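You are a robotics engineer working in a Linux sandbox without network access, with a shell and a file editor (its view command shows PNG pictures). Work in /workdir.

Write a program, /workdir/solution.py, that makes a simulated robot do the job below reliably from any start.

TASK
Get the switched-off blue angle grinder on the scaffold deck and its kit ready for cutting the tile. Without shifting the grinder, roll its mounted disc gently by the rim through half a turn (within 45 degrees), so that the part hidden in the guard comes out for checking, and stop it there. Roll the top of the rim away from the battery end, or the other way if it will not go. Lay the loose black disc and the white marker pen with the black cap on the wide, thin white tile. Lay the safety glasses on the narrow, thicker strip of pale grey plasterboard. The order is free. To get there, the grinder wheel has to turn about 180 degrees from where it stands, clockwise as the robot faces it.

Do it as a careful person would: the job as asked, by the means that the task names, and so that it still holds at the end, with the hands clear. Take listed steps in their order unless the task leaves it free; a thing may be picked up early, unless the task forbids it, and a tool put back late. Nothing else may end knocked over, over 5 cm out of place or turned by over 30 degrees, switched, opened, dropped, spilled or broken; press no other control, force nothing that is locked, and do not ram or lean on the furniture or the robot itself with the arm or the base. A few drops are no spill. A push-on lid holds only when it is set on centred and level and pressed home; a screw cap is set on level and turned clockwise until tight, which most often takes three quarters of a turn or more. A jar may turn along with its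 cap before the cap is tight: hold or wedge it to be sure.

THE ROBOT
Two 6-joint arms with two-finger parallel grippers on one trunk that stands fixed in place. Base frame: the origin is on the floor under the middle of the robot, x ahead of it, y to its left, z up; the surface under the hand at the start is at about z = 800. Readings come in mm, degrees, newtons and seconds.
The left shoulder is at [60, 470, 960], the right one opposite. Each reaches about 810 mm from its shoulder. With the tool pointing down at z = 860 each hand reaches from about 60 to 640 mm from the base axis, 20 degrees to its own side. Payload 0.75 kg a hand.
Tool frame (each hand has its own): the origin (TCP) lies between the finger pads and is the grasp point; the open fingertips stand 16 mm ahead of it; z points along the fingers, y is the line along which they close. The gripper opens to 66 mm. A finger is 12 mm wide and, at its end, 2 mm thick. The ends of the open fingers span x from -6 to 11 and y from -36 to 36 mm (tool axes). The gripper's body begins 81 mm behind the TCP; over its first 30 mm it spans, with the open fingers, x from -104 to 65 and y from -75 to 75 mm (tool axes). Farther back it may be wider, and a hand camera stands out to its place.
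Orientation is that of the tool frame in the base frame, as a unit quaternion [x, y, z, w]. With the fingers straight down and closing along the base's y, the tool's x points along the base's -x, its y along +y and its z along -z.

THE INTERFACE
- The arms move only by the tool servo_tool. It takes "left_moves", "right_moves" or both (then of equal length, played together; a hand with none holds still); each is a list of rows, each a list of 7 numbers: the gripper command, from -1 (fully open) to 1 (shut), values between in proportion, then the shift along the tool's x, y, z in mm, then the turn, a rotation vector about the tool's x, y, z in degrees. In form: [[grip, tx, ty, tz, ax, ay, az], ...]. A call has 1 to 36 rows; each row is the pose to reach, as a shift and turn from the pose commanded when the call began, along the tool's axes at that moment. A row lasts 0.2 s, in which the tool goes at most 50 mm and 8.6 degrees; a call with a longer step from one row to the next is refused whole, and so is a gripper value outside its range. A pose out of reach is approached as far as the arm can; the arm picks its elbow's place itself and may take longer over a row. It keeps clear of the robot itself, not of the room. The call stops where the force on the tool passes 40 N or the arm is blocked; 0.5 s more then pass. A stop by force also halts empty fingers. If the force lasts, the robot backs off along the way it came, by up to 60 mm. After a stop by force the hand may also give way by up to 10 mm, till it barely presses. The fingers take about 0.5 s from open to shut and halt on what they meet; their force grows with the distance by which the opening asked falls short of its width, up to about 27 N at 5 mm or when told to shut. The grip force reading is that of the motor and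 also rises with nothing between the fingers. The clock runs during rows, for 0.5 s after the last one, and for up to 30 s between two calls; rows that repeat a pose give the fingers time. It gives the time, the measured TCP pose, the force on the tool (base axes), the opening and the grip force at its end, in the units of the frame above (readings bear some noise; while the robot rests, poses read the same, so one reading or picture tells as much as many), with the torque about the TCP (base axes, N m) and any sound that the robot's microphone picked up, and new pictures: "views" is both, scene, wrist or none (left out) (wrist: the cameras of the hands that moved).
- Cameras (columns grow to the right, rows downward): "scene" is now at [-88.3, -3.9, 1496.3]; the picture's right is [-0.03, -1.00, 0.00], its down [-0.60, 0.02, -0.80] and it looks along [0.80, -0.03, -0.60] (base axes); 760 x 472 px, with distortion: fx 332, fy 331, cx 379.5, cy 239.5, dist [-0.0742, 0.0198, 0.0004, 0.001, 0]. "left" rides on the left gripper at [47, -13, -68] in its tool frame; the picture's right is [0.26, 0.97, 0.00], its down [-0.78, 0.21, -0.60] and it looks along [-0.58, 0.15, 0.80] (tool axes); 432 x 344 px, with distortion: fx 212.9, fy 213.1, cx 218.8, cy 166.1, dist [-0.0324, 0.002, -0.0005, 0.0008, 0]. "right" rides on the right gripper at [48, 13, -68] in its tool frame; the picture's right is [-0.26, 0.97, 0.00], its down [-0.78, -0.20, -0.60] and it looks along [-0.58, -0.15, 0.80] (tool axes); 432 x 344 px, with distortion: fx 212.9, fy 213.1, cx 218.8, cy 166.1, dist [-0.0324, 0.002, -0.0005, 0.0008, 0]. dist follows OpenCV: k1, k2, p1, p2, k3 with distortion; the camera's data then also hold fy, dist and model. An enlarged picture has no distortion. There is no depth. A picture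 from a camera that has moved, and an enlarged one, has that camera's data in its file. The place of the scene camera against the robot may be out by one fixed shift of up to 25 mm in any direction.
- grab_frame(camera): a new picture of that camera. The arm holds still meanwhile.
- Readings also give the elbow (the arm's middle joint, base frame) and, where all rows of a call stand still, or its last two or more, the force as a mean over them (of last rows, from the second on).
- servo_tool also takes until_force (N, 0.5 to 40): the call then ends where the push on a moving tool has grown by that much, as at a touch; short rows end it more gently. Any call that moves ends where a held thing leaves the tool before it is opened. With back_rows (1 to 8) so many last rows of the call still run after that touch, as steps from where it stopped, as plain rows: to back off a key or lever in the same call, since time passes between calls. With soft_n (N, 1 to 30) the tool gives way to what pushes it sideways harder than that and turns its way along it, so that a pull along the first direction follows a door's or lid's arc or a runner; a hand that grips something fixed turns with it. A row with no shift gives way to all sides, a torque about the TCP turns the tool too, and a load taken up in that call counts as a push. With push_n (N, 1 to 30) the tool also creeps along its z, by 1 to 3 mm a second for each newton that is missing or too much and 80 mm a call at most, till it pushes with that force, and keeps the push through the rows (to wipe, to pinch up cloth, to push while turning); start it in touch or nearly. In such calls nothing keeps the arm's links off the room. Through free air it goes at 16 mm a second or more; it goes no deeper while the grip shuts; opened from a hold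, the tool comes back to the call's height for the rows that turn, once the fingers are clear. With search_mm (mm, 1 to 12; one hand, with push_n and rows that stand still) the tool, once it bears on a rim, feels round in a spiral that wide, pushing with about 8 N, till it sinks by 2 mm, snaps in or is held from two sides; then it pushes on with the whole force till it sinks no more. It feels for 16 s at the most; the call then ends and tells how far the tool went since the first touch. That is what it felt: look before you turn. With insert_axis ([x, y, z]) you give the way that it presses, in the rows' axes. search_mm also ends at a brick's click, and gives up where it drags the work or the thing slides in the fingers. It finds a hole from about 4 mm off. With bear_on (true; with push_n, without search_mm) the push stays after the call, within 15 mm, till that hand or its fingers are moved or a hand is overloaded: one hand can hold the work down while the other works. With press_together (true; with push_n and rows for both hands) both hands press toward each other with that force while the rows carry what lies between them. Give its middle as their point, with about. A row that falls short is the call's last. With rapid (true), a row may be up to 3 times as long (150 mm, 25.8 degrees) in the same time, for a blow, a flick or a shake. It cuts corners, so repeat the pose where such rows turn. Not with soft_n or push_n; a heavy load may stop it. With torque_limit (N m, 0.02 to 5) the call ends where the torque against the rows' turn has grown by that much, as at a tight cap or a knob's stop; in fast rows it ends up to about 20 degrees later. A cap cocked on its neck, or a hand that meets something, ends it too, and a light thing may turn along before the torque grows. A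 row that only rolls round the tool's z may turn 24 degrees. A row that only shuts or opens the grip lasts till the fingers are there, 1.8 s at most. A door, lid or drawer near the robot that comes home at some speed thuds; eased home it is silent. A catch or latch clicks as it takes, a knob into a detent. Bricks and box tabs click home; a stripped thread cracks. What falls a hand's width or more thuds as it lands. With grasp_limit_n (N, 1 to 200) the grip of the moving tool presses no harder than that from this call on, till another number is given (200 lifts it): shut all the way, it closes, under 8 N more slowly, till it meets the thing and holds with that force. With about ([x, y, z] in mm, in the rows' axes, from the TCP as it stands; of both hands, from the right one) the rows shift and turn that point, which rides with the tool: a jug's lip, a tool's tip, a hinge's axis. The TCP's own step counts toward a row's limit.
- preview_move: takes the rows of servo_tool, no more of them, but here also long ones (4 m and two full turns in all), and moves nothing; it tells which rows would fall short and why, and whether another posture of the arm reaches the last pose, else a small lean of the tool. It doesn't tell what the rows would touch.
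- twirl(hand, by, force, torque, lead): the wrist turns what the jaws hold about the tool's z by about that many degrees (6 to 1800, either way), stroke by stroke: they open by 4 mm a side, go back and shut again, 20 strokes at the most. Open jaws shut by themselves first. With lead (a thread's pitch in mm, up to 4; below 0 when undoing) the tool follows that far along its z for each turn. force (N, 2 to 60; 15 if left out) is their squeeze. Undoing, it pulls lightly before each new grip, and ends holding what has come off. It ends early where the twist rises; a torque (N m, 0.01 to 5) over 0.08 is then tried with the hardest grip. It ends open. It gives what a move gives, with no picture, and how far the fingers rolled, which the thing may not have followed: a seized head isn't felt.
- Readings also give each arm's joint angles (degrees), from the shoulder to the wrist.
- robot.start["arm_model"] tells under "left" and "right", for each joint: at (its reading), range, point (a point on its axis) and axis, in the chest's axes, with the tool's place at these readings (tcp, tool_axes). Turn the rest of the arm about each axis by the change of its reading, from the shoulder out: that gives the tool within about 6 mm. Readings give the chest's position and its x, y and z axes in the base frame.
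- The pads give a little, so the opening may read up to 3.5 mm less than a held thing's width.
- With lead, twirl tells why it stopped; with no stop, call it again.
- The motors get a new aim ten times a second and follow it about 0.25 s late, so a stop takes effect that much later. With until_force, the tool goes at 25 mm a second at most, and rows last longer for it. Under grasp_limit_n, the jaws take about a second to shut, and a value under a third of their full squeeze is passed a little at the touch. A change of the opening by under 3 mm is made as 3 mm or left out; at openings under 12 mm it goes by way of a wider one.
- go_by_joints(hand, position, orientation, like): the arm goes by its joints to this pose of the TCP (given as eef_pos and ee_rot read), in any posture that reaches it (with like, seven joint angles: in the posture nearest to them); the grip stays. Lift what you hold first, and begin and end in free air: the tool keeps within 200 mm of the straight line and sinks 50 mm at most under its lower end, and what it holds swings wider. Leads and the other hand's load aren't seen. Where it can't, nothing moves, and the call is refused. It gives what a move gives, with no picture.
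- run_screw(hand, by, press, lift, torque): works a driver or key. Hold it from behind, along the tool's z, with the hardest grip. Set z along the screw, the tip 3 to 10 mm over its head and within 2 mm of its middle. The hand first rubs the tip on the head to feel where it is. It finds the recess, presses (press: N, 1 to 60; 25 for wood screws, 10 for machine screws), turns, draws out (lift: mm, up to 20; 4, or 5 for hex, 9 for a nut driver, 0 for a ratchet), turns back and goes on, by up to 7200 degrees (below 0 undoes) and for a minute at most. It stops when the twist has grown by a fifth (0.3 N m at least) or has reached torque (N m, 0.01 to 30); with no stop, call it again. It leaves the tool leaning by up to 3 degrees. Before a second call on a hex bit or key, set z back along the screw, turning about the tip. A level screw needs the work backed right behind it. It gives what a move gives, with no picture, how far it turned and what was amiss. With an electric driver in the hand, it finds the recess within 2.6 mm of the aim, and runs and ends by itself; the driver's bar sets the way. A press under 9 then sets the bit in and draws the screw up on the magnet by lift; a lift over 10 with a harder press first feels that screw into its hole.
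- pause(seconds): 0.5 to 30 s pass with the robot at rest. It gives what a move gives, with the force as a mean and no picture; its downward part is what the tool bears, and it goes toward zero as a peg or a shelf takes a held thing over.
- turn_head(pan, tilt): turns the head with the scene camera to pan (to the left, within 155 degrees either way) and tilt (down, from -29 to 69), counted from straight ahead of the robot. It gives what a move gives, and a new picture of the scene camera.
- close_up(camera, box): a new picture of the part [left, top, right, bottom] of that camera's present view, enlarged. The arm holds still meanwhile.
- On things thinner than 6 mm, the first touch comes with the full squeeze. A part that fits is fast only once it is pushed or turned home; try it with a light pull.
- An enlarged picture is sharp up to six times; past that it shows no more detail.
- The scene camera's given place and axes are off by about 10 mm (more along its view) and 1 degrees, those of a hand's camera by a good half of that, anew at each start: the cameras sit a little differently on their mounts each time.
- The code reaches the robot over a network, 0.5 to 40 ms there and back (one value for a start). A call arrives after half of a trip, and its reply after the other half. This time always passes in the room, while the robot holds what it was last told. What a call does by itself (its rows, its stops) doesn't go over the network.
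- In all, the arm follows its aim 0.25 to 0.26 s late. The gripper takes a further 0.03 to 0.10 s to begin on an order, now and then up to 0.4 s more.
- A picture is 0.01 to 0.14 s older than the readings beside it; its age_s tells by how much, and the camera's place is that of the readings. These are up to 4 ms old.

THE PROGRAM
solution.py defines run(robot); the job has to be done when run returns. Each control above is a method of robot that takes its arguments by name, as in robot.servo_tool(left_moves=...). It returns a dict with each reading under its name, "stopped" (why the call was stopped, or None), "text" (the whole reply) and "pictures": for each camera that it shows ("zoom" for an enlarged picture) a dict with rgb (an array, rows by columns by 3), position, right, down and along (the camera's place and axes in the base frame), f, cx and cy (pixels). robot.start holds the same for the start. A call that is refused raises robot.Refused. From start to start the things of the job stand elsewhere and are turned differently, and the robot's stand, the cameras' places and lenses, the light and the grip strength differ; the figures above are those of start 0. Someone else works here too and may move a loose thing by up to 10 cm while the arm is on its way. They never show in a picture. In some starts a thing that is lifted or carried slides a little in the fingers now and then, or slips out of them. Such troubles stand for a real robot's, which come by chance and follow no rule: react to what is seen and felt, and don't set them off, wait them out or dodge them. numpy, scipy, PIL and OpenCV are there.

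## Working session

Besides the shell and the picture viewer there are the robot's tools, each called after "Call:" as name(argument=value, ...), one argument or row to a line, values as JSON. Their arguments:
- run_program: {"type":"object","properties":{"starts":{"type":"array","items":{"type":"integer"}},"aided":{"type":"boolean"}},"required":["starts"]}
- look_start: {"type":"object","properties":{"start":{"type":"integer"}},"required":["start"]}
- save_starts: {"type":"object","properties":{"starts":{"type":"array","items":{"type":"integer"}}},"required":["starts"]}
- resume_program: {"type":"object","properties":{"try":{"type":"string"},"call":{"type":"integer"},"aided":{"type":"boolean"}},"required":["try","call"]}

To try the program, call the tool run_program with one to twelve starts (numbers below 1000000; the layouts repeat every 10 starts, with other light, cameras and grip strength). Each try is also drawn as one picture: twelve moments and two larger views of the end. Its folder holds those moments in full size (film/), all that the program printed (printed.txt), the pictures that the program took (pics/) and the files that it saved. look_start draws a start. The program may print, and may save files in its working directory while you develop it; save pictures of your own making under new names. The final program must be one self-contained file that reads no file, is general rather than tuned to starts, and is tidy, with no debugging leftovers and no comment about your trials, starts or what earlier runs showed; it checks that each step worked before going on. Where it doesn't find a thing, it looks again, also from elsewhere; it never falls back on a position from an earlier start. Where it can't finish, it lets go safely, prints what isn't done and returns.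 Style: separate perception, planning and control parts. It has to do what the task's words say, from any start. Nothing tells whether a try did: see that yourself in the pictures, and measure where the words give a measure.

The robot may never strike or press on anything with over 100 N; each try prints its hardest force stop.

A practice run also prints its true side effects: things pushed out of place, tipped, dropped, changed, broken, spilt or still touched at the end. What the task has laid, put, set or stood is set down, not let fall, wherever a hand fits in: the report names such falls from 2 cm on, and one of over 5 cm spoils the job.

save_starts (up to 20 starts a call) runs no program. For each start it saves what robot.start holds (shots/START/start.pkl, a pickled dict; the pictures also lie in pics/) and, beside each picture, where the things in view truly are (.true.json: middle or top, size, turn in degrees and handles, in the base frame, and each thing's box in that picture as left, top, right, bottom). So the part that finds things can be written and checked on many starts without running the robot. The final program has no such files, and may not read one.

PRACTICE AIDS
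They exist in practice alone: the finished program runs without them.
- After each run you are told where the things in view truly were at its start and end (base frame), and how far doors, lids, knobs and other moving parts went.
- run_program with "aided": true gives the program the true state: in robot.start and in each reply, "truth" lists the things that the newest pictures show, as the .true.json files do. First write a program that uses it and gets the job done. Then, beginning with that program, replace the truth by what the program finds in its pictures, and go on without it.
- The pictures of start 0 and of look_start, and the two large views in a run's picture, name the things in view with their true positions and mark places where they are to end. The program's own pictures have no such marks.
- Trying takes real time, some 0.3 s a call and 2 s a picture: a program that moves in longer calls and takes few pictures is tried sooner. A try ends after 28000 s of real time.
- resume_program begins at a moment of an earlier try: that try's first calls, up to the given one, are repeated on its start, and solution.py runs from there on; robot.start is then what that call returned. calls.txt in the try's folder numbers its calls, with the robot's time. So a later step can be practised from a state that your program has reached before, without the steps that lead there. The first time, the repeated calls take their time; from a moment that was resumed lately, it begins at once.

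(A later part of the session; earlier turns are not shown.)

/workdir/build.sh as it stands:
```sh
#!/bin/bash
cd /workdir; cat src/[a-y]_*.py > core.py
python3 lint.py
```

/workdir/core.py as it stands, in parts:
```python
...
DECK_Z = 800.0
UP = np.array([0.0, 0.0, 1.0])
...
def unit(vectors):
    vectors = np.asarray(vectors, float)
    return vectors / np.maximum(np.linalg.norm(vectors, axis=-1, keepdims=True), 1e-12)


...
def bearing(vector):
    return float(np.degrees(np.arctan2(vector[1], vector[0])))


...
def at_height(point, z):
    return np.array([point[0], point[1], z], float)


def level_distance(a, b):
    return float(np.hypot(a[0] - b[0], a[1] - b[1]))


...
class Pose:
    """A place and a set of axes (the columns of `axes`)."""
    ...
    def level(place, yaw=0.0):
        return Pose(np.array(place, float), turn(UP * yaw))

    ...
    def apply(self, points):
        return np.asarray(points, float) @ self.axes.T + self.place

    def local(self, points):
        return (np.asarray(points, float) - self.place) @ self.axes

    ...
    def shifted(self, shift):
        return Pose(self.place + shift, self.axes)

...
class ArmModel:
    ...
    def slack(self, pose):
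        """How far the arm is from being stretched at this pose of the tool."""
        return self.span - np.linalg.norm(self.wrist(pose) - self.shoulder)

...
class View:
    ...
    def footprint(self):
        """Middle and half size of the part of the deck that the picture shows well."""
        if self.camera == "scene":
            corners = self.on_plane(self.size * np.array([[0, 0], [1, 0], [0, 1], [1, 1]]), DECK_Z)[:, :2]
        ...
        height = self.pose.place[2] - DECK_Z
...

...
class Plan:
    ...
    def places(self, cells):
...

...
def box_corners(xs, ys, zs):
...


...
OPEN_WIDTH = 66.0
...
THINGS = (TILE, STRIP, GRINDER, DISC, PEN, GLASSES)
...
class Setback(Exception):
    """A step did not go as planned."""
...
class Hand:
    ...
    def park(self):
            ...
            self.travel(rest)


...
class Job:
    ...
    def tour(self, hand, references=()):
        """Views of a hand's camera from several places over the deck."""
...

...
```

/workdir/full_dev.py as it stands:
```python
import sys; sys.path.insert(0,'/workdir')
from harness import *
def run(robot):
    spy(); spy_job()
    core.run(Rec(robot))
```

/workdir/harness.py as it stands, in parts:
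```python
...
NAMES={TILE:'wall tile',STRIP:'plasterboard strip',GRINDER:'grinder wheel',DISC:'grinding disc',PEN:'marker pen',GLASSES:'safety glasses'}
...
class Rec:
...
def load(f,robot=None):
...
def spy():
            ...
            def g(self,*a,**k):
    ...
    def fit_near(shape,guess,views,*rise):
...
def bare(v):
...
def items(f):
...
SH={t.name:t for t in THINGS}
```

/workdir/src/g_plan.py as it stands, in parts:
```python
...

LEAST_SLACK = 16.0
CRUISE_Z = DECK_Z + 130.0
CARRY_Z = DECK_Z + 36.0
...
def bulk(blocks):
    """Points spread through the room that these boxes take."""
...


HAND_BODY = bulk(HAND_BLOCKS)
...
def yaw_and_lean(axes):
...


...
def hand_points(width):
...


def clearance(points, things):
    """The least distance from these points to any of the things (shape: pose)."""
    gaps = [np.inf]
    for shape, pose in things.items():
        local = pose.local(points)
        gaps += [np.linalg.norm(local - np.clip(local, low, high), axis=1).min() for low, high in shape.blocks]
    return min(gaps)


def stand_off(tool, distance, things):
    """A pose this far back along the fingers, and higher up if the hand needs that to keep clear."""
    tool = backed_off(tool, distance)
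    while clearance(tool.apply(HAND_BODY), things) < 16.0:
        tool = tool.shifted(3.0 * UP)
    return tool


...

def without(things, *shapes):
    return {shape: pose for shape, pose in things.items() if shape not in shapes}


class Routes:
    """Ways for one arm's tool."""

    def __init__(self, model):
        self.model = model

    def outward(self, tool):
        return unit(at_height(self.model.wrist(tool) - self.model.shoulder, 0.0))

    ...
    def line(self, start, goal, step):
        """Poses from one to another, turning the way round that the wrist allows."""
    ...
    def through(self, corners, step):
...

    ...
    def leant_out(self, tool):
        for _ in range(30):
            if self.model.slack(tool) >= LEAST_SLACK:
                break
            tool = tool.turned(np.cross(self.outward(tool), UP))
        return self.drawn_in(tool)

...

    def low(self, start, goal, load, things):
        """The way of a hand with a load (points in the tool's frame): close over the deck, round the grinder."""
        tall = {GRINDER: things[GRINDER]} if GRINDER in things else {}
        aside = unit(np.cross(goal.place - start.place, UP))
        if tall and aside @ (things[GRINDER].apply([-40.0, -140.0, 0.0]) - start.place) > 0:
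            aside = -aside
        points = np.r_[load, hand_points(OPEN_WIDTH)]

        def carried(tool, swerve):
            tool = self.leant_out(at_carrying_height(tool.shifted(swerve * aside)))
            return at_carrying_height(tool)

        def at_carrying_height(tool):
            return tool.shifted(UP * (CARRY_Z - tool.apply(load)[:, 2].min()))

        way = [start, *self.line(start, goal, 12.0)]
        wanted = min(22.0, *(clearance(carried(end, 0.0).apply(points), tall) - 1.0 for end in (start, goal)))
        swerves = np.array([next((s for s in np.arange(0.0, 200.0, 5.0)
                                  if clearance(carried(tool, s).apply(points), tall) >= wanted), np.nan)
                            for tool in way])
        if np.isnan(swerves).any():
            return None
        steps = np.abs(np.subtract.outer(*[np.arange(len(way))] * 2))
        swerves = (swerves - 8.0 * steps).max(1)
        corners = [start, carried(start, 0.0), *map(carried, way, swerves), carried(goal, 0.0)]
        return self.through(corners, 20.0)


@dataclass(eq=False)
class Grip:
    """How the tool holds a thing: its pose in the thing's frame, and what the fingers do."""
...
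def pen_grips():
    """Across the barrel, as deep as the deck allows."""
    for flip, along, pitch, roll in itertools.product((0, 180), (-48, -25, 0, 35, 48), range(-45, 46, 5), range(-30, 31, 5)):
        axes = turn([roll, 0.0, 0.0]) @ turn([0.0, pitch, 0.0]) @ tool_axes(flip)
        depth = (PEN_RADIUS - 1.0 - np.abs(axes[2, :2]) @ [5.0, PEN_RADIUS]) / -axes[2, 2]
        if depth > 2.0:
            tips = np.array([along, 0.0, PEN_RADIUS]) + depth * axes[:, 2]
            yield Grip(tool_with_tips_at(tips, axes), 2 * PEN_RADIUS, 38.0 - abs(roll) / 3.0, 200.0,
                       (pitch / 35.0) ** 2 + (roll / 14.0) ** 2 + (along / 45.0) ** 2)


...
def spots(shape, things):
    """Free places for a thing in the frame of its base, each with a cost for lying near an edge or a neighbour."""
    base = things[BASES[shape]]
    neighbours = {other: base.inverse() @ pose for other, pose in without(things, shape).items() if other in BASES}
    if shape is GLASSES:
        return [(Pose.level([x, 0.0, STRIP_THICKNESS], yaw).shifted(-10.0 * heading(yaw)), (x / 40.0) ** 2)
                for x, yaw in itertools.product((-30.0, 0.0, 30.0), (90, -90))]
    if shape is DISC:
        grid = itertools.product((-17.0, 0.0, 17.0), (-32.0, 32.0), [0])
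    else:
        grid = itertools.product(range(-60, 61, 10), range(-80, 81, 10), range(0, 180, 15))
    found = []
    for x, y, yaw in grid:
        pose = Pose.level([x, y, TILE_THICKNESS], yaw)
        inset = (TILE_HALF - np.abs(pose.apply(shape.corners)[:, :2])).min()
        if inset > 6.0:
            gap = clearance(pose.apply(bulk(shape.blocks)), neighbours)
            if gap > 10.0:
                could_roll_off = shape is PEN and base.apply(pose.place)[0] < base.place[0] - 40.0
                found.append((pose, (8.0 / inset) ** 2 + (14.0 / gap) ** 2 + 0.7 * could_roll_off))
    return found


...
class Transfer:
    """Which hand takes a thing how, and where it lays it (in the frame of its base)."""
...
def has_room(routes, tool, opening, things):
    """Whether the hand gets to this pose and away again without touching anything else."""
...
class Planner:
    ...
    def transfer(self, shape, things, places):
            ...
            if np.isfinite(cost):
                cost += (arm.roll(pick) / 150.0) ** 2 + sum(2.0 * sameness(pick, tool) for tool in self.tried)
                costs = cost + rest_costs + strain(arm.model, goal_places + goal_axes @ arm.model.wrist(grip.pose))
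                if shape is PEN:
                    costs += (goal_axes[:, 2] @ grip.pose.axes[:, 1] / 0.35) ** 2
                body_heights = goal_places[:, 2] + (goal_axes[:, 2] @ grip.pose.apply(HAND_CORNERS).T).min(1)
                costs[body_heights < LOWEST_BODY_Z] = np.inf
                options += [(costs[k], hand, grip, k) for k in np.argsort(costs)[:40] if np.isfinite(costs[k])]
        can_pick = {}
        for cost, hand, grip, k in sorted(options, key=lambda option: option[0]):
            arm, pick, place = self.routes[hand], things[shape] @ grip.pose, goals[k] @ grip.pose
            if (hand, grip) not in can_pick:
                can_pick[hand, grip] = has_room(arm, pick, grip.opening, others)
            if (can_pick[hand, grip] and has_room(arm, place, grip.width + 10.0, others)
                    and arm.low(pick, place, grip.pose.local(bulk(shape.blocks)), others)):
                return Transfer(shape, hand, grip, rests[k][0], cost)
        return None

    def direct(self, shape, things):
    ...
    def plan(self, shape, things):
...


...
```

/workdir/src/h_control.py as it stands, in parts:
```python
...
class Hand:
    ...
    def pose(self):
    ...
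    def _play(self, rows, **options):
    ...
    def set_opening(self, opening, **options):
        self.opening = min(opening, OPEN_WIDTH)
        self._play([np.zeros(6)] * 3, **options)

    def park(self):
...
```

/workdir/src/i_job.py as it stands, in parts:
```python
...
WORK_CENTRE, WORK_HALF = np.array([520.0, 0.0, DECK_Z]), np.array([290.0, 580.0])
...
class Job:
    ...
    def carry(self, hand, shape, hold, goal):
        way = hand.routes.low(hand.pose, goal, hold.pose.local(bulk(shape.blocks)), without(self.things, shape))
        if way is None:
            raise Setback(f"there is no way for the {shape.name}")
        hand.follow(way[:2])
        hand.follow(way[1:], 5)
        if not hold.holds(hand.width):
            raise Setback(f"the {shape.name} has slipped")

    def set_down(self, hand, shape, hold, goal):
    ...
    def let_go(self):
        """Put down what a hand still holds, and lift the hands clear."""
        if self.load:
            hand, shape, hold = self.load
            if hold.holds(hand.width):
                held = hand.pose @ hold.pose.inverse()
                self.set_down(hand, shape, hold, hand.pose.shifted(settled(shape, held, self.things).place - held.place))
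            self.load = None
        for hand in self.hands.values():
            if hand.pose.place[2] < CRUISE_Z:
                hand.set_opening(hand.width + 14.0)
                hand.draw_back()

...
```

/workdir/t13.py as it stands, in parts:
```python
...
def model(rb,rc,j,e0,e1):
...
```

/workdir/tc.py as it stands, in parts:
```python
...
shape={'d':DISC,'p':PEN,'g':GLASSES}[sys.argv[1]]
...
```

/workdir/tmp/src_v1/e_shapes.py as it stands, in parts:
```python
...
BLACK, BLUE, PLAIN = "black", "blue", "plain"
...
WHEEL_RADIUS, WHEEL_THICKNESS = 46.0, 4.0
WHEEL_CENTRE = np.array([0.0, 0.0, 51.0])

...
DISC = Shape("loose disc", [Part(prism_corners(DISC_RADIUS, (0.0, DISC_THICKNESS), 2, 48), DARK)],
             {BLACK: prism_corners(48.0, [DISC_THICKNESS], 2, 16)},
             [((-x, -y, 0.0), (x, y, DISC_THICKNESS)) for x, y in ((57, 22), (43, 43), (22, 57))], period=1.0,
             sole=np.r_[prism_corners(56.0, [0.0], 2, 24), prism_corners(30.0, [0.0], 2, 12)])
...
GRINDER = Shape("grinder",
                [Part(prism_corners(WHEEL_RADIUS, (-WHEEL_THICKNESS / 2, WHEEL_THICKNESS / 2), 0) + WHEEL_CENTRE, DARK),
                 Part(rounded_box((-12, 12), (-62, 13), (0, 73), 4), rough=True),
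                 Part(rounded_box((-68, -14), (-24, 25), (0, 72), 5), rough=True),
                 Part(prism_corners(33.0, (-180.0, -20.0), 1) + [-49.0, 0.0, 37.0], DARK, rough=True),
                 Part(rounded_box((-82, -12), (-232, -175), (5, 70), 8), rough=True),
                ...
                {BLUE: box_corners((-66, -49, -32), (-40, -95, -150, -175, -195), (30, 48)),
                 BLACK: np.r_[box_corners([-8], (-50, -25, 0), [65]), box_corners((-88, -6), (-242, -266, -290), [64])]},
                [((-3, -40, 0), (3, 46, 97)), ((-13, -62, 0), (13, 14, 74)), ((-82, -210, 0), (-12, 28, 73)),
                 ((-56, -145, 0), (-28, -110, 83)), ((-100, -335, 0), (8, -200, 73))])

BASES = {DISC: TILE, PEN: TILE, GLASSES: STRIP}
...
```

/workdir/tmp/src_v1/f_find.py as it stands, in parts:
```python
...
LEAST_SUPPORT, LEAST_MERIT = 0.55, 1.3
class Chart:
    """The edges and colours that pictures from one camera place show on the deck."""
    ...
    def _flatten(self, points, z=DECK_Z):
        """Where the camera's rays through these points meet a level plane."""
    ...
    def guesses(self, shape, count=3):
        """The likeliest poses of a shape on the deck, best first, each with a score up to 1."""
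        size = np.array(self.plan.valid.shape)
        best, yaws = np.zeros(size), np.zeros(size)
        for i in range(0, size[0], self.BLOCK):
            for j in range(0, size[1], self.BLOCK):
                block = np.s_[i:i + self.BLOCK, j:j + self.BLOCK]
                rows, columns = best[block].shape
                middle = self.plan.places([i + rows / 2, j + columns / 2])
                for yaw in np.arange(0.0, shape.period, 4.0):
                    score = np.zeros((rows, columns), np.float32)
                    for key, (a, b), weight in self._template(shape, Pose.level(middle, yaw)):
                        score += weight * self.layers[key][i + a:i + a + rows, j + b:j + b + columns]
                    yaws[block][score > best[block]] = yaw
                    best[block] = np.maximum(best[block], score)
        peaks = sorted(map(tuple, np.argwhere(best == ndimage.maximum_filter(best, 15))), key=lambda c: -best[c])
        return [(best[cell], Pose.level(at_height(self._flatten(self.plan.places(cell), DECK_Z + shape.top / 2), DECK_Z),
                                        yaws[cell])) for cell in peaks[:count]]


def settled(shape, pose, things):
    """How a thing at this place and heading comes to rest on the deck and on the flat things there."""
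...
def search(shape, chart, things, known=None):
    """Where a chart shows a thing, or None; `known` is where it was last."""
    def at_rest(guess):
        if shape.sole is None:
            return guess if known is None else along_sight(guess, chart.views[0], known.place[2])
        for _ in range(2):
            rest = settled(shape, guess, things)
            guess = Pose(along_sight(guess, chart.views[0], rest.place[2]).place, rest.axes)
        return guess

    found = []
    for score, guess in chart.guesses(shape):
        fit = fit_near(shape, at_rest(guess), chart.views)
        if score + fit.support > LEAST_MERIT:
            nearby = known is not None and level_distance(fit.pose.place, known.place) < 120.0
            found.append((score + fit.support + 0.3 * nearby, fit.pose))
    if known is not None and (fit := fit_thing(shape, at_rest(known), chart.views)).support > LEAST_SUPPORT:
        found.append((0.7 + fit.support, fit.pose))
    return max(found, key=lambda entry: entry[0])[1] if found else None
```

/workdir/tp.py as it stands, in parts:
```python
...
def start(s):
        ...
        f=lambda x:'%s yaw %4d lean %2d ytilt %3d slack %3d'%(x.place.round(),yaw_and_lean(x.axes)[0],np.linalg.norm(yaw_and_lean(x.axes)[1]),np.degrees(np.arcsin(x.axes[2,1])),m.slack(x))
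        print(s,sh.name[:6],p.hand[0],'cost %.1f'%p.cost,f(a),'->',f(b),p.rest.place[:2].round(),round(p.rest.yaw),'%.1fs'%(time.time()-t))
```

```bash
cd /workdir; export OMP_NUM_THREADS=1; python3 - <<'E'
def sub(p,*pairs):
    s=open(p).read()
    for a,b in pairs:
        assert a in s,(p,a)
        s=s.replace(a,b)
    open(p,'w').write(s)
sub('src/g_plan.py',
('''    for flip, along, pitch, roll in itertools.product((0, 180), (-48, -25, 0, 35, 48), range(-45, 46, 5), range(-30, 31, 5)):
''','''    alongs = (-56, -45, -25, 0, 35, 45, 55)
    for flip, along, pitch, roll in itertools.product((0, 180), alongs, range(-45, 46, 5), range(-30, 31, 5)):
'''),
("(along / 45.0) ** 2)","(along / 45.0) ** 2 + (along / 50.0) ** 8)"),
('''        for _ in range(30):
            if self.model.slack(tool) >= LEAST_SLACK:
''','''        for _ in range(30):
            if self.model.slack(tool) >= EASY_SLACK:
'''),
("LEAST_SLACK = 16.0\n","LEAST_SLACK, EASY_SLACK = 16.0, 30.0\n"),
)
sub('src/h_control.py',
('''        self.opening = min(opening, OPEN_WIDTH)
        self._play([np.zeros(6)] * 3, **options)
''','''        """Move the fingers. A stop by force halts them but also eases the arm, so they get a second go."""
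        self.opening = min(opening, OPEN_WIDTH)
        if self._play([np.zeros(6)] * 3, **options):
            self.lead = np.zeros(6)
            self._play([np.zeros(6)] * 3, **options)
'''))
sub('src/e_shapes.py',
('''                 BLACK: np.r_[box_corners([-8], (-50, -25, 0), [65]), box_corners((-88, -6), (-242, -266, -290), [64])]},
''','''                 BLACK: np.r_[box_corners([-8], (-50, -25, 0), [65]),
                              box_corners((-88, -6), (-242, -266, -290), [64])]},
'''))
s=open('src/g_plan.py').read()
a=s.index('def clearance('); b=s.index('def stand_off(')
cl=s[a:b]; s=s[:a]+s[b:]
a=s.index('def without('); b=s.index('class Routes')
wo=s[a:b]; s=s[:a]+s[b:]
open('src/g_plan.py','w').write(s)
open('src/e_shapes.py','a').write(wo+cl)
sub('src/f_find.py',
('''        return [(best[cell], Pose.level(at_height(self._flatten(self.plan.places(cell), DECK_Z + shape.top / 2), DECK_Z),
                                        yaws[cell])) for cell in peaks[:count]]
''','''        middles = [self._flatten(self.plan.places(cell), DECK_Z + shape.top / 2) for cell in peaks[:count]]
        return [(best[cell], Pose.level(at_height(middle, DECK_Z), yaws[cell])) for cell, middle in zip(peaks, middles)]
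'''),
('''        if score + fit.support > LEAST_MERIT:
''','''        if score + fit.support > LEAST_MERIT and clearance([fit.pose.place], solid) > 0.0:
'''),
('''    found = []
    for score, guess in chart.guesses(shape):''','''    found, solid = [], without(things, *BASES, *BASES.values())
    for score, guess in chart.guesses(shape):'''))
sub('src/i_job.py',
('''                self.set_down(hand, shape, hold, hand.pose.shifted(settled(shape, held, self.things).place - held.place))
''','''                drop = settled(shape, held, self.things).place - held.place
                self.set_down(hand, shape, hold, hand.pose.shifted(drop))
'''))
E
./build.sh; tail -22 src/e_shapes.py
cat > v2.py <<'E'
from harness import *
import sys
for n,views,truth in items(sys.argv[1]+'/surveys.pkl'):
    c=Chart(views,WORK_CENTRE,WORK_HALF); g=truth['grinder wheel']; G=Pose.level(at_height(g['centre'],800),bearing(g['axis']))
    for sc,p in c.guesses(DISC): print(n,round(sc,2),p.place,G.local(p.place),clearance([p.place],{GRINDER:G}))
    break
E
python3 v2.py runs/019_start24; timeout 500 python3 tc.py p
```

```text
                 BLACK: np.r_[box_corners([-8], (-50, -25, 0), [65]),
                              box_corners((-88, -6), (-242, -266, -290), [64])]},
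                [((-3, -40, 0), (3, 46, 97)), ((-13, -62, 0), (13, 14, 74)), ((-82, -210, 0), (-12, 28, 73)),
                 ((-56, -145, 0), (-28, -110, 83)), ((-100, -335, 0), (8, -200, 73))])

BASES = {DISC: TILE, PEN: TILE, GLASSES: STRIP}
THINGS = (TILE, STRIP, GRINDER, DISC, PEN, GLASSES)


def without(things, *shapes):
    return {shape: pose for shape, pose in things.items() if shape not in shapes}


def clearance(points, things):
    """The least distance from these points to any of the things (shape: pose)."""
    gaps = [np.inf]
    for shape, pose in things.items():
        local = pose.local(points)
        gaps += [np.linalg.norm(local - np.clip(local, low, high), axis=1).min() for low, high in shape.blocks]
    return min(gaps)


50 0.88 [ 525.1 -376.3  800. ] [133.8 -81.7   0. ] 122.39415184229945
50 0.81 [ 310.1 -501.7  800. ] [ -13.4 -282.5    0. ] 0.0
50 0.59 [720.2 521.6 800. ] [-45.3 819.5   0. ] 774.7023345223653
0 [ 646. -134.] relay7[ 737 -115   41] relay3[660 -40  38] 26s
1 [ 544. -171.]  12s
2 [560. -66.]  10s
3 [626. -63.] relay3[ 685 -101 -164] NONE[ 694    7 -148] relay4[ 700  -74 -149] relay3[ 713 -107 -150] relay2[ 685 -100 -154] NONE[ 691  -23 -145] relay6[ 705  -60 -150] NONE[ 700  -18 -157] 76s
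4 [ 636. -109.]  8s
5 [ 647. -111.] relay6[588 -77  38] relay5[601 -80  27] NONE[565 -69  47] relay4[ 565 -158   28] 289s
6 [574.  23.] NONE[652  29  47] NONE[649  66  40] 25s
```

```bash
cd /workdir; export OMP_NUM_THREADS=1; python3 - <<'E'
def sub(p,*pairs):
    s=open(p).read()
    for a,b in pairs:
        assert a in s,(p,a)
        s=s.replace(a,b)
    open(p,'w').write(s)
s=open('src/g_plan.py').read()
a=s.index('    def low('); b=s.index('@dataclass(eq=False)\nclass Grip')
s=s[:a]+'''    def low(self, start, goal, load, grinder):
        """The way of a hand with a load (points in the tool's frame).

        It stays close over the deck and goes round the grinder, or else over it.
        """
        points = np.r_[load, hand_points(OPEN_WIDTH)]

        def lifted(tool, extra):
            return tool.shifted(UP * (CARRY_Z + extra - tool.apply(load)[:, 2].min()))

        def carried(tool, dodge=np.zeros(3)):
            return lifted(self.leant_out(lifted(tool.shifted(dodge), dodge[2])), dodge[2])

        def room(tool):
            return clearance(tool.apply(points), {GRINDER: grinder})

        way = [start, *self.line(start, goal, 12.0)]
        wanted = np.clip(min(room(carried(start)), room(carried(goal))) - 1.0, 8.0, 22.0)
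        aside = unit(np.cross(goal.place - start.place, UP))
        if aside @ (grinder.apply(GRINDER_MIDDLE) - start.place) > 0:
            aside = -aside
        for side in (aside, UP):
            needs = np.array([next((s for s in np.arange(0.0, 200.0, 5.0) if room(carried(tool, s * side)) >= wanted),
                                   200.0) for tool in way])
            if needs.max() < 200.0:
                break
        apart = np.abs(np.subtract.outer(*[np.arange(len(way))] * 2))
        dodges = np.outer((needs - 8.0 * apart).max(1), side)
        return self.through([start, carried(start), *map(carried, way, dodges), carried(goal)], 20.0)


'''+s[b:]
open('src/g_plan.py','w').write(s)
sub('src/g_plan.py',('''            if (can_pick[hand, grip] and has_room(arm, place, grip.width + 10.0, others)
                    and arm.low(pick, place, grip.pose.local(bulk(shape.blocks)), others)):
''','''            if can_pick[hand, grip] and has_room(arm, place, grip.width + 10.0, others):
'''))
sub('src/e_shapes.py',("WHEEL_CENTRE = np.array([0.0, 0.0, 51.0])","WHEEL_CENTRE, GRINDER_MIDDLE = np.array([0.0, 0.0, 51.0]), np.array([-40.0, -140.0, 36.0])"))
sub('src/f_find.py',("clearance([fit.pose.place], solid)","clearance([fit.pose.place + 10.0 * UP], solid)"))
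sub('src/i_job.py',('''hold.pose.local(bulk(shape.blocks)), without(self.things, shape))
        if way is None:
            raise Setback(f"there is no way for the {shape.name}")
''','''hold.pose.local(bulk(shape.blocks)), self.things[GRINDER])
'''))
E
./build.sh
python3 - <<'E'
s=open('/workdir/tp.py').read()
s=s.replace("        print(s,sh.name[:6]","        ld=p.grip.pose.local(bulk(sh.blocks)); w=routes[p.hand].low(a,b,ld,th2[GRINDER]); pts=np.r_[ld,hand_points(66)]\n        print('  route n%d top %d room %d slack %d lean %d'%(len(w),max(x.apply(ld)[:,2].min() for x in w),min(clearance(x.apply(pts),{GRINDER:th2[GRINDER]}) for x in w),min(m.slack(x) for x in w),max(np.linalg.norm(yaw_and_lean(x.axes)[1]) for x in w)),'body %d'%min(x.apply(HAND_BODY)[:,2].min() for x in w),end=' ')\n        print(s,sh.name[:6]")
open('/workdir/tp.py','w').write(s)
E
(timeout 550 python3 tp.py 0 1 2 3 4 5 6 7 8 9 > tmp/tp.txt &) ; timeout 550 python3 tc.py p; cut -c1-175 tmp/tp.txt | grep -v safety
```

```text
0 [ 646. -134.] relay7[ 737 -115   41] relay3[660 -40  38] 24s
1 [ 544. -171.]  11s
2 [560. -66.]  9s
3 [626. -63.] relay3[ 685 -101 -164] NONE[ 694    7 -148] relay4[ 700  -74 -149] relay3[ 713 -107 -150] relay2[ 685 -100 -154] NONE[ 691  -23 -145] relay6[ 705  -60 -150] NONE[ 700  -18 -157] 66s
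4 [ 636. -109.]  8s
5 [ 647. -111.] relay6[588 -77  38] relay5[601 -80  27] NONE[565 -69  47] relay4[ 565 -158   28] 41s
6 [574.  23.] NONE[652  29  47] NONE[649  66  40] 25s
7 [ 595. -166.]  9s
8 [593. -16.] relay8[572 -74  25] NONE[534 -66  23] 27s
9 [619. -55.] NONE[707 -89 147] NONE[676 -50 151] 25s
9 of 140 [2.1 3.8 6.2]
  route n44 top 836 room 16 slack 15 lean 29 body 874 0 loose  r cost 0.6 [ 585. -358.  816.] yaw   15 lean  0 ytilt   0 slack  66 -> [360. -18. 823.] yaw  -93 lean  0 ytilt  
  route n21 top 836 room 22 slack 29 lean 33 body 852 0 marker r cost 1.3 [ 645. -135.  819.] yaw   36 lean 29 ytilt   0 slack  29 -> [496. -22. 826.] yaw   87 lean 29 ytilt  
  route n41 top 836 room 22 slack 29 lean 15 body 890 1 loose  r cost 0.6 [ 535. -358.  816.] yaw   15 lean  0 ytilt   0 slack 115 -> [315.   1. 823.] yaw  -83 lean  0 ytilt  
  route n26 top 836 room 14 slack 35 lean 24 body 867 1 marker r cost 1.4 [ 544. -170.  819.] yaw   79 lean 19 ytilt   0 slack  78 -> [424.  59. 826.] yaw  114 lean 24 ytilt -
  route n42 top 836 room 23 slack 24 lean 29 body 876 2 loose  r cost 0.7 [ 535. -308.  816.] yaw   15 lean  0 ytilt   0 slack 101 -> [323.  36. 823.] yaw  -29 lean  0 ytilt  
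  route n23 top 836 room 18 slack 29 lean 42 body 836 2 marker l cost 2.5 [537. -49. 819.] yaw  -35 lean 40 ytilt   0 slack  25 -> [422. 138. 826.] yaw  -74 lean 40 ytilt   0 
  route n37 top 836 room 22 slack 26 lean 25 body 890 3 loose  r cost 0.6 [ 585. -358.  816.] yaw   15 lean  0 ytilt   0 slack  66 -> [409. -37. 823.] yaw   80 lean  0 ytilt  
  route n29 top 836 room 18 slack 35 lean 41 body 837 3 marker r cost 1.9 [623. -64. 819.] yaw   24 lean 40 ytilt   0 slack  37 -> [479. -29. 826.] yaw   91 lean 41 ytilt  10 
  route n37 top 836 room 22 slack 39 lean 0 body 890 4 loose  r cost 0.6 [ 517. -344.  816.] yaw   14 lean  0 ytilt   0 slack 127 -> [355.   2. 823.] yaw  163 lean  0 ytilt   
  route n26 top 836 room 30 slack 35 lean 35 body 845 4 marker r cost 1.3 [ 634. -110.  819.] yaw   18 lean 35 ytilt   0 slack  38 -> [379. -70. 826.] yaw   -2 lean 35 ytilt  
  route n42 top 921 room 23 slack 30 lean 19 body 872 5 loose  r cost 3.6 [ 553. -306.  816.] yaw  -45 lean 19 ytilt   0 slack  50 -> [349.  86. 823.] yaw  -85 lean 19 ytilt  
  route n27 top 836 room 18 slack 29 lean 45 body 843 5 marker r cost 2.9 [ 625. -129.  820.] yaw   35 lean 35 ytilt   5 slack  56 -> [466.  84. 827.] yaw   83 lean 36 ytilt -
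  route n42 top 921 room 22 slack 30 lean 17 body 882 6 loose  r cost 2.7 [ 528. -260.  816.] yaw    0 lean 14 ytilt   0 slack  43 -> [289. 107. 823.] yaw  -80 lean 15 ytilt  
  route n20 top 836 room 22 slack 28 lean 42 body 836 6 marker r cost 2.5 [572.  21. 819.] yaw   43 lean 40 ytilt   0 slack  25 -> [422. 124. 826.] yaw   88 lean 41 ytilt  -9 
  route n39 top 836 room 22 slack 28 lean 11 body 890 7 loose  r cost 0.6 [ 535. -358.  816.] yaw   15 lean  0 ytilt   0 slack 115 -> [355.   3. 823.] yaw   -3 lean  0 ytilt  
  route n48 top 836 room 22 slack 30 lean 14 body 873 7 marker r cost 0.5 [ 596. -166.  819.] yaw   14 lean 14 ytilt   0 slack  36 -> [371. -64. 826.] yaw -169 lean 14 ytilt  
  route n40 top 921 room 22 slack 30 lean 12 body 885 8 loose  r cost 1.9 [ 569. -311.  816.] yaw  -15 lean 10 ytilt   0 slack  40 -> [367.  52. 823.] yaw  -84 lean 10 ytilt  
  route n26 top 836 room 14 slack 28 lean 44 body 840 8 marker r cost 4.3 [566. -24. 821.] yaw   24 lean 36 ytilt -10 slack  24 -> [382. 141. 827.] yaw   14 lean 39 ytilt  20 
  route n43 top 836 room 23 slack 21 lean 29 body 876 9 loose  r cost 0.8 [ 535. -308.  816.] yaw   14 lean  4 ytilt   0 slack  83 -> [307.  52. 823.] yaw  -60 lean  5 ytilt  
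  route n32 top 836 room 24 slack 29 lean 33 body 845 9 marker r cost 5.1 [585. -43. 821.] yaw  -32 lean 31 ytilt  25 slack  27 -> [427.  28. 829.] yaw   74 lean 20 ytilt   0 
```

```bash
cd /workdir; export OMP_NUM_THREADS=1; python3 - <<'E'
def sub(p,*pairs):
    s=open(p).read()
    for a,b in pairs:
        assert a in s,(p,a)
        s=s.replace(a,b)
    open(p,'w').write(s)
sub('src/g_plan.py',('''        can_pick = {}
''','''        can_pick, over_the_top = {}, []
'''),
('''                return Transfer(shape, hand, grip, rests[k][0], cost)
        return None
''','''                load = grip.pose.local(bulk(shape.blocks))
                way = arm.low(pick, place, load, things[GRINDER])
                if all(tool.apply(load)[:, 2].min() < CARRY_Z + 10.0 for tool in way):
                    return Transfer(shape, hand, grip, rests[k][0], cost)
                over_the_top.append(Transfer(shape, hand, grip, rests[k][0], cost + 20.0))
                if len(over_the_top) > 60:
                    break
        return next(iter(over_the_top), None)
'''))
E
./build.sh
(timeout 550 python3 tp.py 0 1 2 3 4 5 6 7 8 9 > tmp/tp.txt &) ; timeout 550 python3 tc.py d; cut -c1-200 tmp/tp.txt | grep  " [568] [lm]"
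```

```text
0 [ 572. -327.]  8s
1 [ 522. -327.]  4s
2 [ 522. -277.]  4s
3 [ 572. -327.]  6s
4 [ 522. -377.]  3s
5 [ 572. -277.]  41s
6 [ 522. -227.]  37s
7 [ 522. -327.]  3s
8 [ 572. -277.]  168s
9 [ 522. -277.]  9s
0 of 140 [0.7 2.3 3.5]
  route n42 top 836 room 22 slack 28 lean 45 body 863 5 loose  r cost 3.7 [ 581. -309.  818.] yaw   15 lean 19 ytilt   0 slack 126 -> [401.  69. 825.] yaw   35 lean 19 ytilt   0 slack  27 [ 17. -32.] 
  route n27 top 836 room 18 slack 30 lean 45 body 843 5 marker r cost 3.0 [ 625. -129.  820.] yaw   35 lean 35 ytilt   5 slack  56 -> [464.  94. 827.] yaw   84 lean 37 ytilt -14 slack  32 [ 1. 63.] 16
  route n91 top 836 room 20 slack 16 lean 42 body 860 6 loose  r cost 2.9 [ 554. -216.  816.] yaw  -60 lean 14 ytilt   0 slack  43 -> [337.  89. 823.] yaw -140 lean 15 ytilt   0 slack  26 [ 17. -32.] 
  route n20 top 836 room 22 slack 28 lean 42 body 836 6 marker r cost 2.5 [572.  21. 819.] yaw   43 lean 40 ytilt   0 slack  25 -> [422. 124. 826.] yaw   88 lean 41 ytilt  -9 slack  36 [ 0. 72.] 180 0
  route n40 top 836 room 22 slack 26 lean 44 body 866 8 loose  r cost 2.3 [ 582. -309.  818.] yaw   14 lean 14 ytilt   0 slack 108 -> [413.  31. 825.] yaw   21 lean 14 ytilt   0 slack  32 [-17. -32.] 
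  route n29 top 836 room 14 slack 28 lean 38 body 840 8 marker r cost 4.2 [566. -24. 821.] yaw   24 lean 36 ytilt -10 slack  24 -> [476.  53. 828.] yaw   99 lean 36 ytilt -10 slack  35 [ 60. -20.] 90 
```

```bash
cd /workdir; grep -h "saved s[04]" runs/019_start2[57]/log.txt; cat > solution.py <<'E'
import sys; sys.path.insert(0,'/workdir')
from harness import *
def run(robot):
    spy()
    job=load('/workdir/runs/019_start27/s0.pkl',robot)
    out=[]
    for hand in job.hands.values():
        for view in job.tour(hand): out.append(bare(view))
        hand.park()
    pickle.dump((out,job.things,job.rig.robot.truth),open('tour.pkl','wb'))
E
```

```text
saved s0 at call 50
saved s4 at call 235
saved s0 at call 50
saved s4 at call 181
```

Call:
resume_program(
  try="019_start27",
  call=50,
  aided=true,
)

```text
start 27: the program ran to its end; ended at 158 s after 40 calls; force stops 0; side effects: none; picture: runs/020_start27/film.png
truly, at the start (base frame, mm): grinder wheel middle [435.0, -198.0, 851.0], turned to -0.0 degrees (shut 0.0, open 360.0); grinding disc middle [522.0, -327.0, 803.0], turned 30.0 degrees; wall tile middle [359.0, 5.0, 803.0], turned 11.0 degrees; marker pen middle [595.0, -166.0, 809.0], turned 14.0 degrees; safety glasses middle [333.0, 276.0, 813.0], turned 122.0 degrees; plasterboard strip middle [623.0, 128.0, 810.0], turned -122.0 degrees; angle grinder switch middle [344.0, -298.0, 877.0], turned to -0.0 degrees (shut 0.0, open 60.0); angle grinder middle [346.0, -317.0, 836.0], turned 67.0 degrees; steel square middle [610.0, 36.0, 802.0], turned -22.0 degrees; battery pack middle [286.0, -423.0, 845.0], turned 67.0 degrees; pack A catch middle [266.0, -472.0, 844.0], turned to -0.0 degrees (shut 0.0, open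 28.0)
truly, at the end (base frame, mm): grinder wheel middle [435.0, -198.0, 851.0], turned to -0.0 degrees (shut 0.0, open 360.0); grinding disc middle [522.0, -327.0, 803.0], turned 30.0 degrees; wall tile middle [359.0, 5.0, 803.0], turned 11.0 degrees; marker pen middle [595.0, -166.0, 809.0], turned 14.0 degrees; safety glasses middle [333.0, 276.0, 813.0], turned 122.0 degrees; plasterboard strip middle [623.0, 128.0, 810.0], turned -122.0 degrees; pack A catch middle [266.0, -472.0, 844.0], turned to -0.0 degrees (shut 0.0, open 28.0); battery pack middle [286.0, -423.0, 845.0], turned 67.0 degrees; angle grinder switch middle [344.0, -298.0, 877.0], turned to -0.0 degrees (shut 0.0, open 60.0); angle grinder middle [346.0, -317.0, 836.0], turned 67.0 degrees; cordless screwdriver chuck middle [546.0, 578.0, 824.0], turned to -0.0 degrees (shut 0.0, open 360.0); long stud offcut middle [464.0, 763.0, 815.0], turned -89.0 degrees; screwdriver direction switch middle [618.0, 531.0, 855.0], turned to -0.0 degrees (shut 0.0, open 60.0); cordless screwdriver run button middle [625.0, 557.0, 824.0], slid to -0.0 (shut 0.0, open 4.0); carpenter pencil middle [630.0, -600.0, 803.0], turned 0.0 degrees; cordless screwdriver middle [644.0, 543.0, 824.0], turned 144.0 degrees
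truly, parts that move: grinder wheel turns from 0 (shut) to 360 (open) degrees: -0 at the start, -0 to -0 on the way, -0 at the end; angle grinder switch turns from 0 (shut) to 60 (open) degrees: -0 at the start, -0 to -0 on the way, -0 at the end; pack A catch turns from 0 (shut) to 28 (open) degrees: -0 at the start, -0 to -0 on the way, -0 at the end; cordless screwdriver chuck turns from 0 (shut) to 360 (open) degrees: -0 at the start, -0 to -0 on the way, -0 at the end; screwdriver direction switch turns from 0 (shut) to 60 (open) degrees: -0 at the start, -0 to -0 on the way, -0 at the end; cordless screwdriver run button slides from 0 (shut) to 4 (open) mm: -0 at the start, -0 to -0 on the way, -0 at the end
```

```bash
cd /workdir; export OMP_NUM_THREADS=1; cp full_dev.py solution.py; cat > v3.py <<'E'
from harness import *
import sys
views,things,truth=pickle.load(open(sys.argv[1]+'/tour.pkl','rb'))
for i,v in enumerate(views):
    t=time.time(); c=Chart([v],*v.footprint()); out=[]
    for sh in THINGS:
        res=[]
        for sc,g in c.guesses(sh):
            f=fit_near(sh,g,[v]); d=level_distance(f.pose.place,truth[NAMES[sh]]['centre'])
            res.append((sc+f.support,sc,f.support,f.count,d))
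        m=max(res)
        if m[0]>1.1: out.append('%s%s %.2f+%.2f n%d d%d'%('!!' if m[4]>25 and m[0]>1.3 else '',sh.name[:5],*m[1:]))
    print(i,'%.0fs'%(time.time()-t),' | '.join(out),flush=True)
E
python3 v3.py runs/020_start27
```

```text
0 8s 
1 8s plast 0.77+0.65 n282 d11 | !!marke 0.83+0.61 n92 d322
2 8s tile 0.77+0.90 n154 d4 | !!marke 0.81+0.67 n83 d322
3 8s tile 0.65+0.95 n148 d5 | plast 0.53+0.57 n293 d232 | !!marke 0.68+0.62 n68 d454 | safet 0.66+0.81 n90 d5
4 8s tile 0.62+0.82 n161 d5 | !!marke 0.79+0.64 n86 d324
5 8s tile 0.47+0.66 n139 d246 | plast 0.85+0.52 n351 d13 | !!marke 0.78+0.61 n92 d321
6 7s marke 0.73+0.42 n92 d507
7 9s !!marke 0.78+0.53 n92 d530 | safet 0.68+0.80 n89 d4
8 9s loose 0.86+1.00 n86 d7 | !!marke 0.72+0.65 n62 d223
9 8s loose 0.92+0.98 n93 d7 | marke 0.91+0.73 n92 d13
10 7s tile 0.71+0.84 n135 d7 | !!marke 0.70+0.62 n78 d147
11 8s tile 0.66+0.85 n152 d6 | marke 0.74+0.48 n92 d164
12 8s tile 0.55+0.86 n138 d7 | marke 0.85+0.81 n88 d9
13 9s marke 0.88+0.78 n92 d14
14 10s loose 0.83+0.99 n93 d8 | !!marke 0.86+0.67 n92 d160
15 8s grind 0.44+1.00 n12 d7 | loose 0.45+1.00 n43 d7 | !!marke 0.83+0.55 n92 d155
```

```bash
cd /workdir; cat runs/01[4-69]_*/log.txt | grep "^  search" | python3 -c "
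import sys,collections
D=collections.defaultdict(list)
for l in sys.stdin:
    p=l.split(); m=sorted((sum(map(float,x.split('+'))),x) for x in p[2:5])
    D[p[1]].append(m)
for k,v in D.items():
    a=sorted(m[-1] for m in v); b=sorted(m[-2] for m in v)
    print(k,len(v),'best min',[x[1] for x in a[:5]],'second max',[x[1] for x in b[-4:]])
"
```

```text
Traceback (most recent call last):
  File "<string>", line 5, in <module>
    p=l.split(); m=sorted((sum(map(float,x.split('+'))),x) for x in p[2:5])
                   ~~~~~~^^^^^^^^^^^^^^^^^^^^^^^^^^^^^^^^^^^^^^^^^^^^^^^^^^
  File "<string>", line 5, in <genexpr>
    p=l.split(); m=sorted((sum(map(float,x.split('+'))),x) for x in p[2:5])
                           ~~~^^^^^^^^^^^^^^^^^^^^^^^^^
ValueError: could not convert string to float: "['0.96',"
```

```bash
cd /workdir; cat runs/01[5-69]_*/log.txt | grep "^  search" | python3 -c "
import sys,collections
D=collections.defaultdict(list)
for l in sys.stdin:
    p=l.split(); m=sorted((sum(map(float,x.split('+'))),x) for x in p[2:5])
    D[p[1]].append(m)
for k,v in D.items():
    a=sorted(m[-1] for m in v); b=sorted(m[-2] for m in v)
    print(k,len(v),'best min',[x[1] for x in a[:5]],'second max',[x[1] for x in b[-4:]])
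"
```

```text
Traceback (most recent call last):
  File "<string>", line 5, in <module>
    p=l.split(); m=sorted((sum(map(float,x.split('+'))),x) for x in p[2:5])
                   ~~~~~~^^^^^^^^^^^^^^^^^^^^^^^^^^^^^^^^^^^^^^^^^^^^^^^^^^
  File "<string>", line 5, in <genexpr>
    p=l.split(); m=sorted((sum(map(float,x.split('+'))),x) for x in p[2:5])
                           ~~~^^^^^^^^^^^^^^^^^^^^^^^^^
ValueError: could not convert string to float: 'strip'
```

```bash
cd /workdir; cat > merits.py <<'E'
import sys,collections,re
D=collections.defaultdict(list)
for l in sys.stdin:
    p=re.findall(r'\d\.\d\d\+\d\.\d\d',l)
    if len(p)==3: D[l.split()[1][:5]].append(sorted((sum(map(float,x.split('+'))),x) for x in p))
for k,v in D.items():
    a=sorted(m[-1] for m in v); b=sorted(m[-2] for m in v)
    print(k,len(v),'best min',*[x[1] for x in a[:5]],'| second max',*[x[1] for x in b[-4:]])
E
cat runs/01[5-69]_*/log.txt | grep "^  search" | python3 merits.py
```

```text
tile 55 best min 0.94+0.52 0.65+0.83 0.66+0.88 0.75+0.84 0.65+0.96 | second max 0.58+0.77 0.69+0.66 0.59+0.78 0.59+0.79
plast 55 best min 0.65+0.75 0.66+0.74 0.67+0.78 0.67+0.78 0.70+0.78 | second max 0.54+0.84 0.54+0.90 0.54+0.90 0.55+0.89
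grind 55 best min 0.72+0.62 0.73+0.65 0.86+0.64 0.86+0.65 0.84+0.79 | second max 0.82+1.00 0.82+1.00 0.83+1.00 0.83+1.00
loose 55 best min 0.75+0.69 0.77+0.72 0.73+0.78 0.78+1.00 0.78+1.00 | second max 0.81+0.44 0.82+0.44 0.81+0.46 0.81+0.47
marke 55 best min 0.90+0.76 0.92+0.77 0.92+0.79 0.92+0.79 0.92+0.79 | second max 0.83+0.72 0.88+0.68 0.87+0.70 0.88+0.70
safet 55 best min 0.91+0.72 0.91+0.72 0.91+0.73 0.91+0.73 0.91+0.73 | second max 0.73+0.31 0.73+0.31 0.75+0.34 0.74+0.37
```

```bash
cd /workdir; export OMP_NUM_THREADS=1; grep -n "search grind" runs/01[569]_*/log.txt | grep -E "grind(er)? 0\.[0-7]|grind(er)? 0\.8.\+0\.[0-7]" | cut -c1-100; grep -n "search marke" runs/01[569]_*/log.txt | grep -E " 0.8[378]\+0.(72|68|70)" | cut -c1-100 | head -5
cat > v2.py <<'E'
from harness import *
import sys
sh=SH[sys.argv[3]]
n,views,truth=list(items(sys.argv[1]+'/surveys.pkl'))[int(sys.argv[2])]
c=Chart(views,WORK_CENTRE,WORK_HALF); print(truth[NAMES[sh]]['centre'])
for sc,p in c.guesses(sh):
    f=fit_near(sh,p,views); print(n,round(sc,2),p.place,round(p.yaw),f.pose.place,round(f.pose.yaw),f.support)
E
```

```text
runs/015_start21/log.txt:30:  search grinder 0.73+0.65 0.72+0.43 0.69+0.21 
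runs/015_start21/log.txt:84:  search grinder 0.72+0.62 0.72+0.32 0.69+0.21 
runs/015_start21/log.txt:135:  search grinder 0.73+1.00 0.72+0.50 0.68+0.21 
runs/015_start21/log.txt:171:  search grinder 0.73+0.46 0.73+1.00 0.69+0.67 
runs/015_start21/log.txt:207:  search grinder 0.73+1.00 0.72+0.54 0.68+0.22 
runs/015_start21/log.txt:243:  search grinder 0.73+0.43 0.73+1.00 0.68+0.18 
runs/015_start21/log.txt:326:  search grinder 0.73+0.48 0.72+0.49 0.72+1.00 
runs/015_start21/log.txt:381:  search grinder 0.73+0.55 0.72+0.51 0.72+1.00 
runs/015_start28/log.txt:30:  search grinder 0.77+1.00 0.75+0.45 0.71+0.39 
runs/015_start28/log.txt:84:  search grinder 0.77+1.00 0.75+0.32 0.71+0.41 
runs/015_start28/log.txt:134:  search grinder 0.77+1.00 0.75+0.29 0.71+0.35 
runs/015_start28/log.txt:168:  search grinder 0.77+1.00 0.76+0.45 0.72+0.35 
runs/015_start28/log.txt:218:  search grinder 0.77+1.00 0.75+0.39 0.72+0.33 
runs/015_start28/log.txt:302:  search grinder 0.77+1.00 0.74+0.46 0.72+0.38 
runs/019_start24/log.txt:77:  search grind 0.86+0.64 0.69+0.53 0.68+0.59 
runs/019_start24/log.txt:123:  search grind 0.86+0.65 0.69+0.57 0.69+0.52 
runs/019_start26/log.txt:67:  search grind 0.84+0.79 0.65+0.46 0.62+0.35 
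runs/016_start23/log.txt:137:  search marke 0.97+0.85 0.88+0.68 0.83+0.54 
runs/016_start23/log.txt:191:  search marke 0.96+0.83 0.88+0.70 0.83+0.61 
runs/016_start23/log.txt:274:  search marke 0.97+0.85 0.87+0.70 0.81+0.57 
runs/019_start26/log.txt:32:  search marke 0.94+0.82 0.83+0.66 0.83+0.72 
```

```bash
cd /workdir; export OMP_NUM_THREADS=1; ls runs/015_start21; python3 v2.py runs/016_start23 3 "marker pen"; python3 v2.py runs/019_start26 0 "marker pen"; python3 v2.py runs/019_start24 1 grinder; python3 v2.py runs/019_start26 1 grinder
```

```text
calls.txt
film
film.png
joints.pkl
log.txt
pics
printed.txt
s0.pkl
s1.pkl
s2.pkl
s3.pkl
s4.pkl
s5.pkl
s6.pkl
s7.pkl
solution.py
[338.0, -48.0, 816.0]
161 0.96 [335.9 -49.2 800. ] -88 [336.6 -48.  800. ] -85 0.8454545454545455
161 0.88 [ 341.9 -138.   800. ] 92 [ 339.9 -135.8  800. ] 90 0.6358695652173914
161 0.83 [ 341.9 -303.7  800. ] -92 [ 339.2 -298.5  800. ] -92 0.6133333333333333
[574.0, 23.0, 809.0]
50 0.94 [576.3  21.6 800. ] 44 [576.   20.7 800. ] 43 0.8228782287822878
50 0.83 [ 296.1 -209.3  800. ] -92 [ 295.5 -203.3  800. ] -89 0.657608695652174
50 0.83 [ 276.4 -307.9  800. ] 68 [ 275.2 -309.4  800. ] 68 0.7215189873417721
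[435.0, -248.0, 851.0]
79 0.86 [ 422. -243.  800.] -20 [ 435.1 -247.2  800. ] -22 0.6410256410256411
79 0.69 [ 230.9 -430.4  800. ] 152 [ 236.1 -440.5  800. ] 173 0.5333333333333333
79 0.68 [ 247.6 -465.6  800. ] 164 [ 247.6 -450.3  800. ] 166 0.5862068965517241
[435.0, -98.0, 851.0]
70 0.84 [422.6 -93.5 800. ] -20 [ 435.8 -100.2  800. ] -20 0.788235294117647
70 0.65 [ 240.9 -308.6  800. ] 160 [ 244.5 -310.1  800. ] 160 0.4642857142857143
70 0.62 [ 231.6 -282.7  800. ] 152 [ 237.  -290.4  800. ] 155 0.3548387096774194
```

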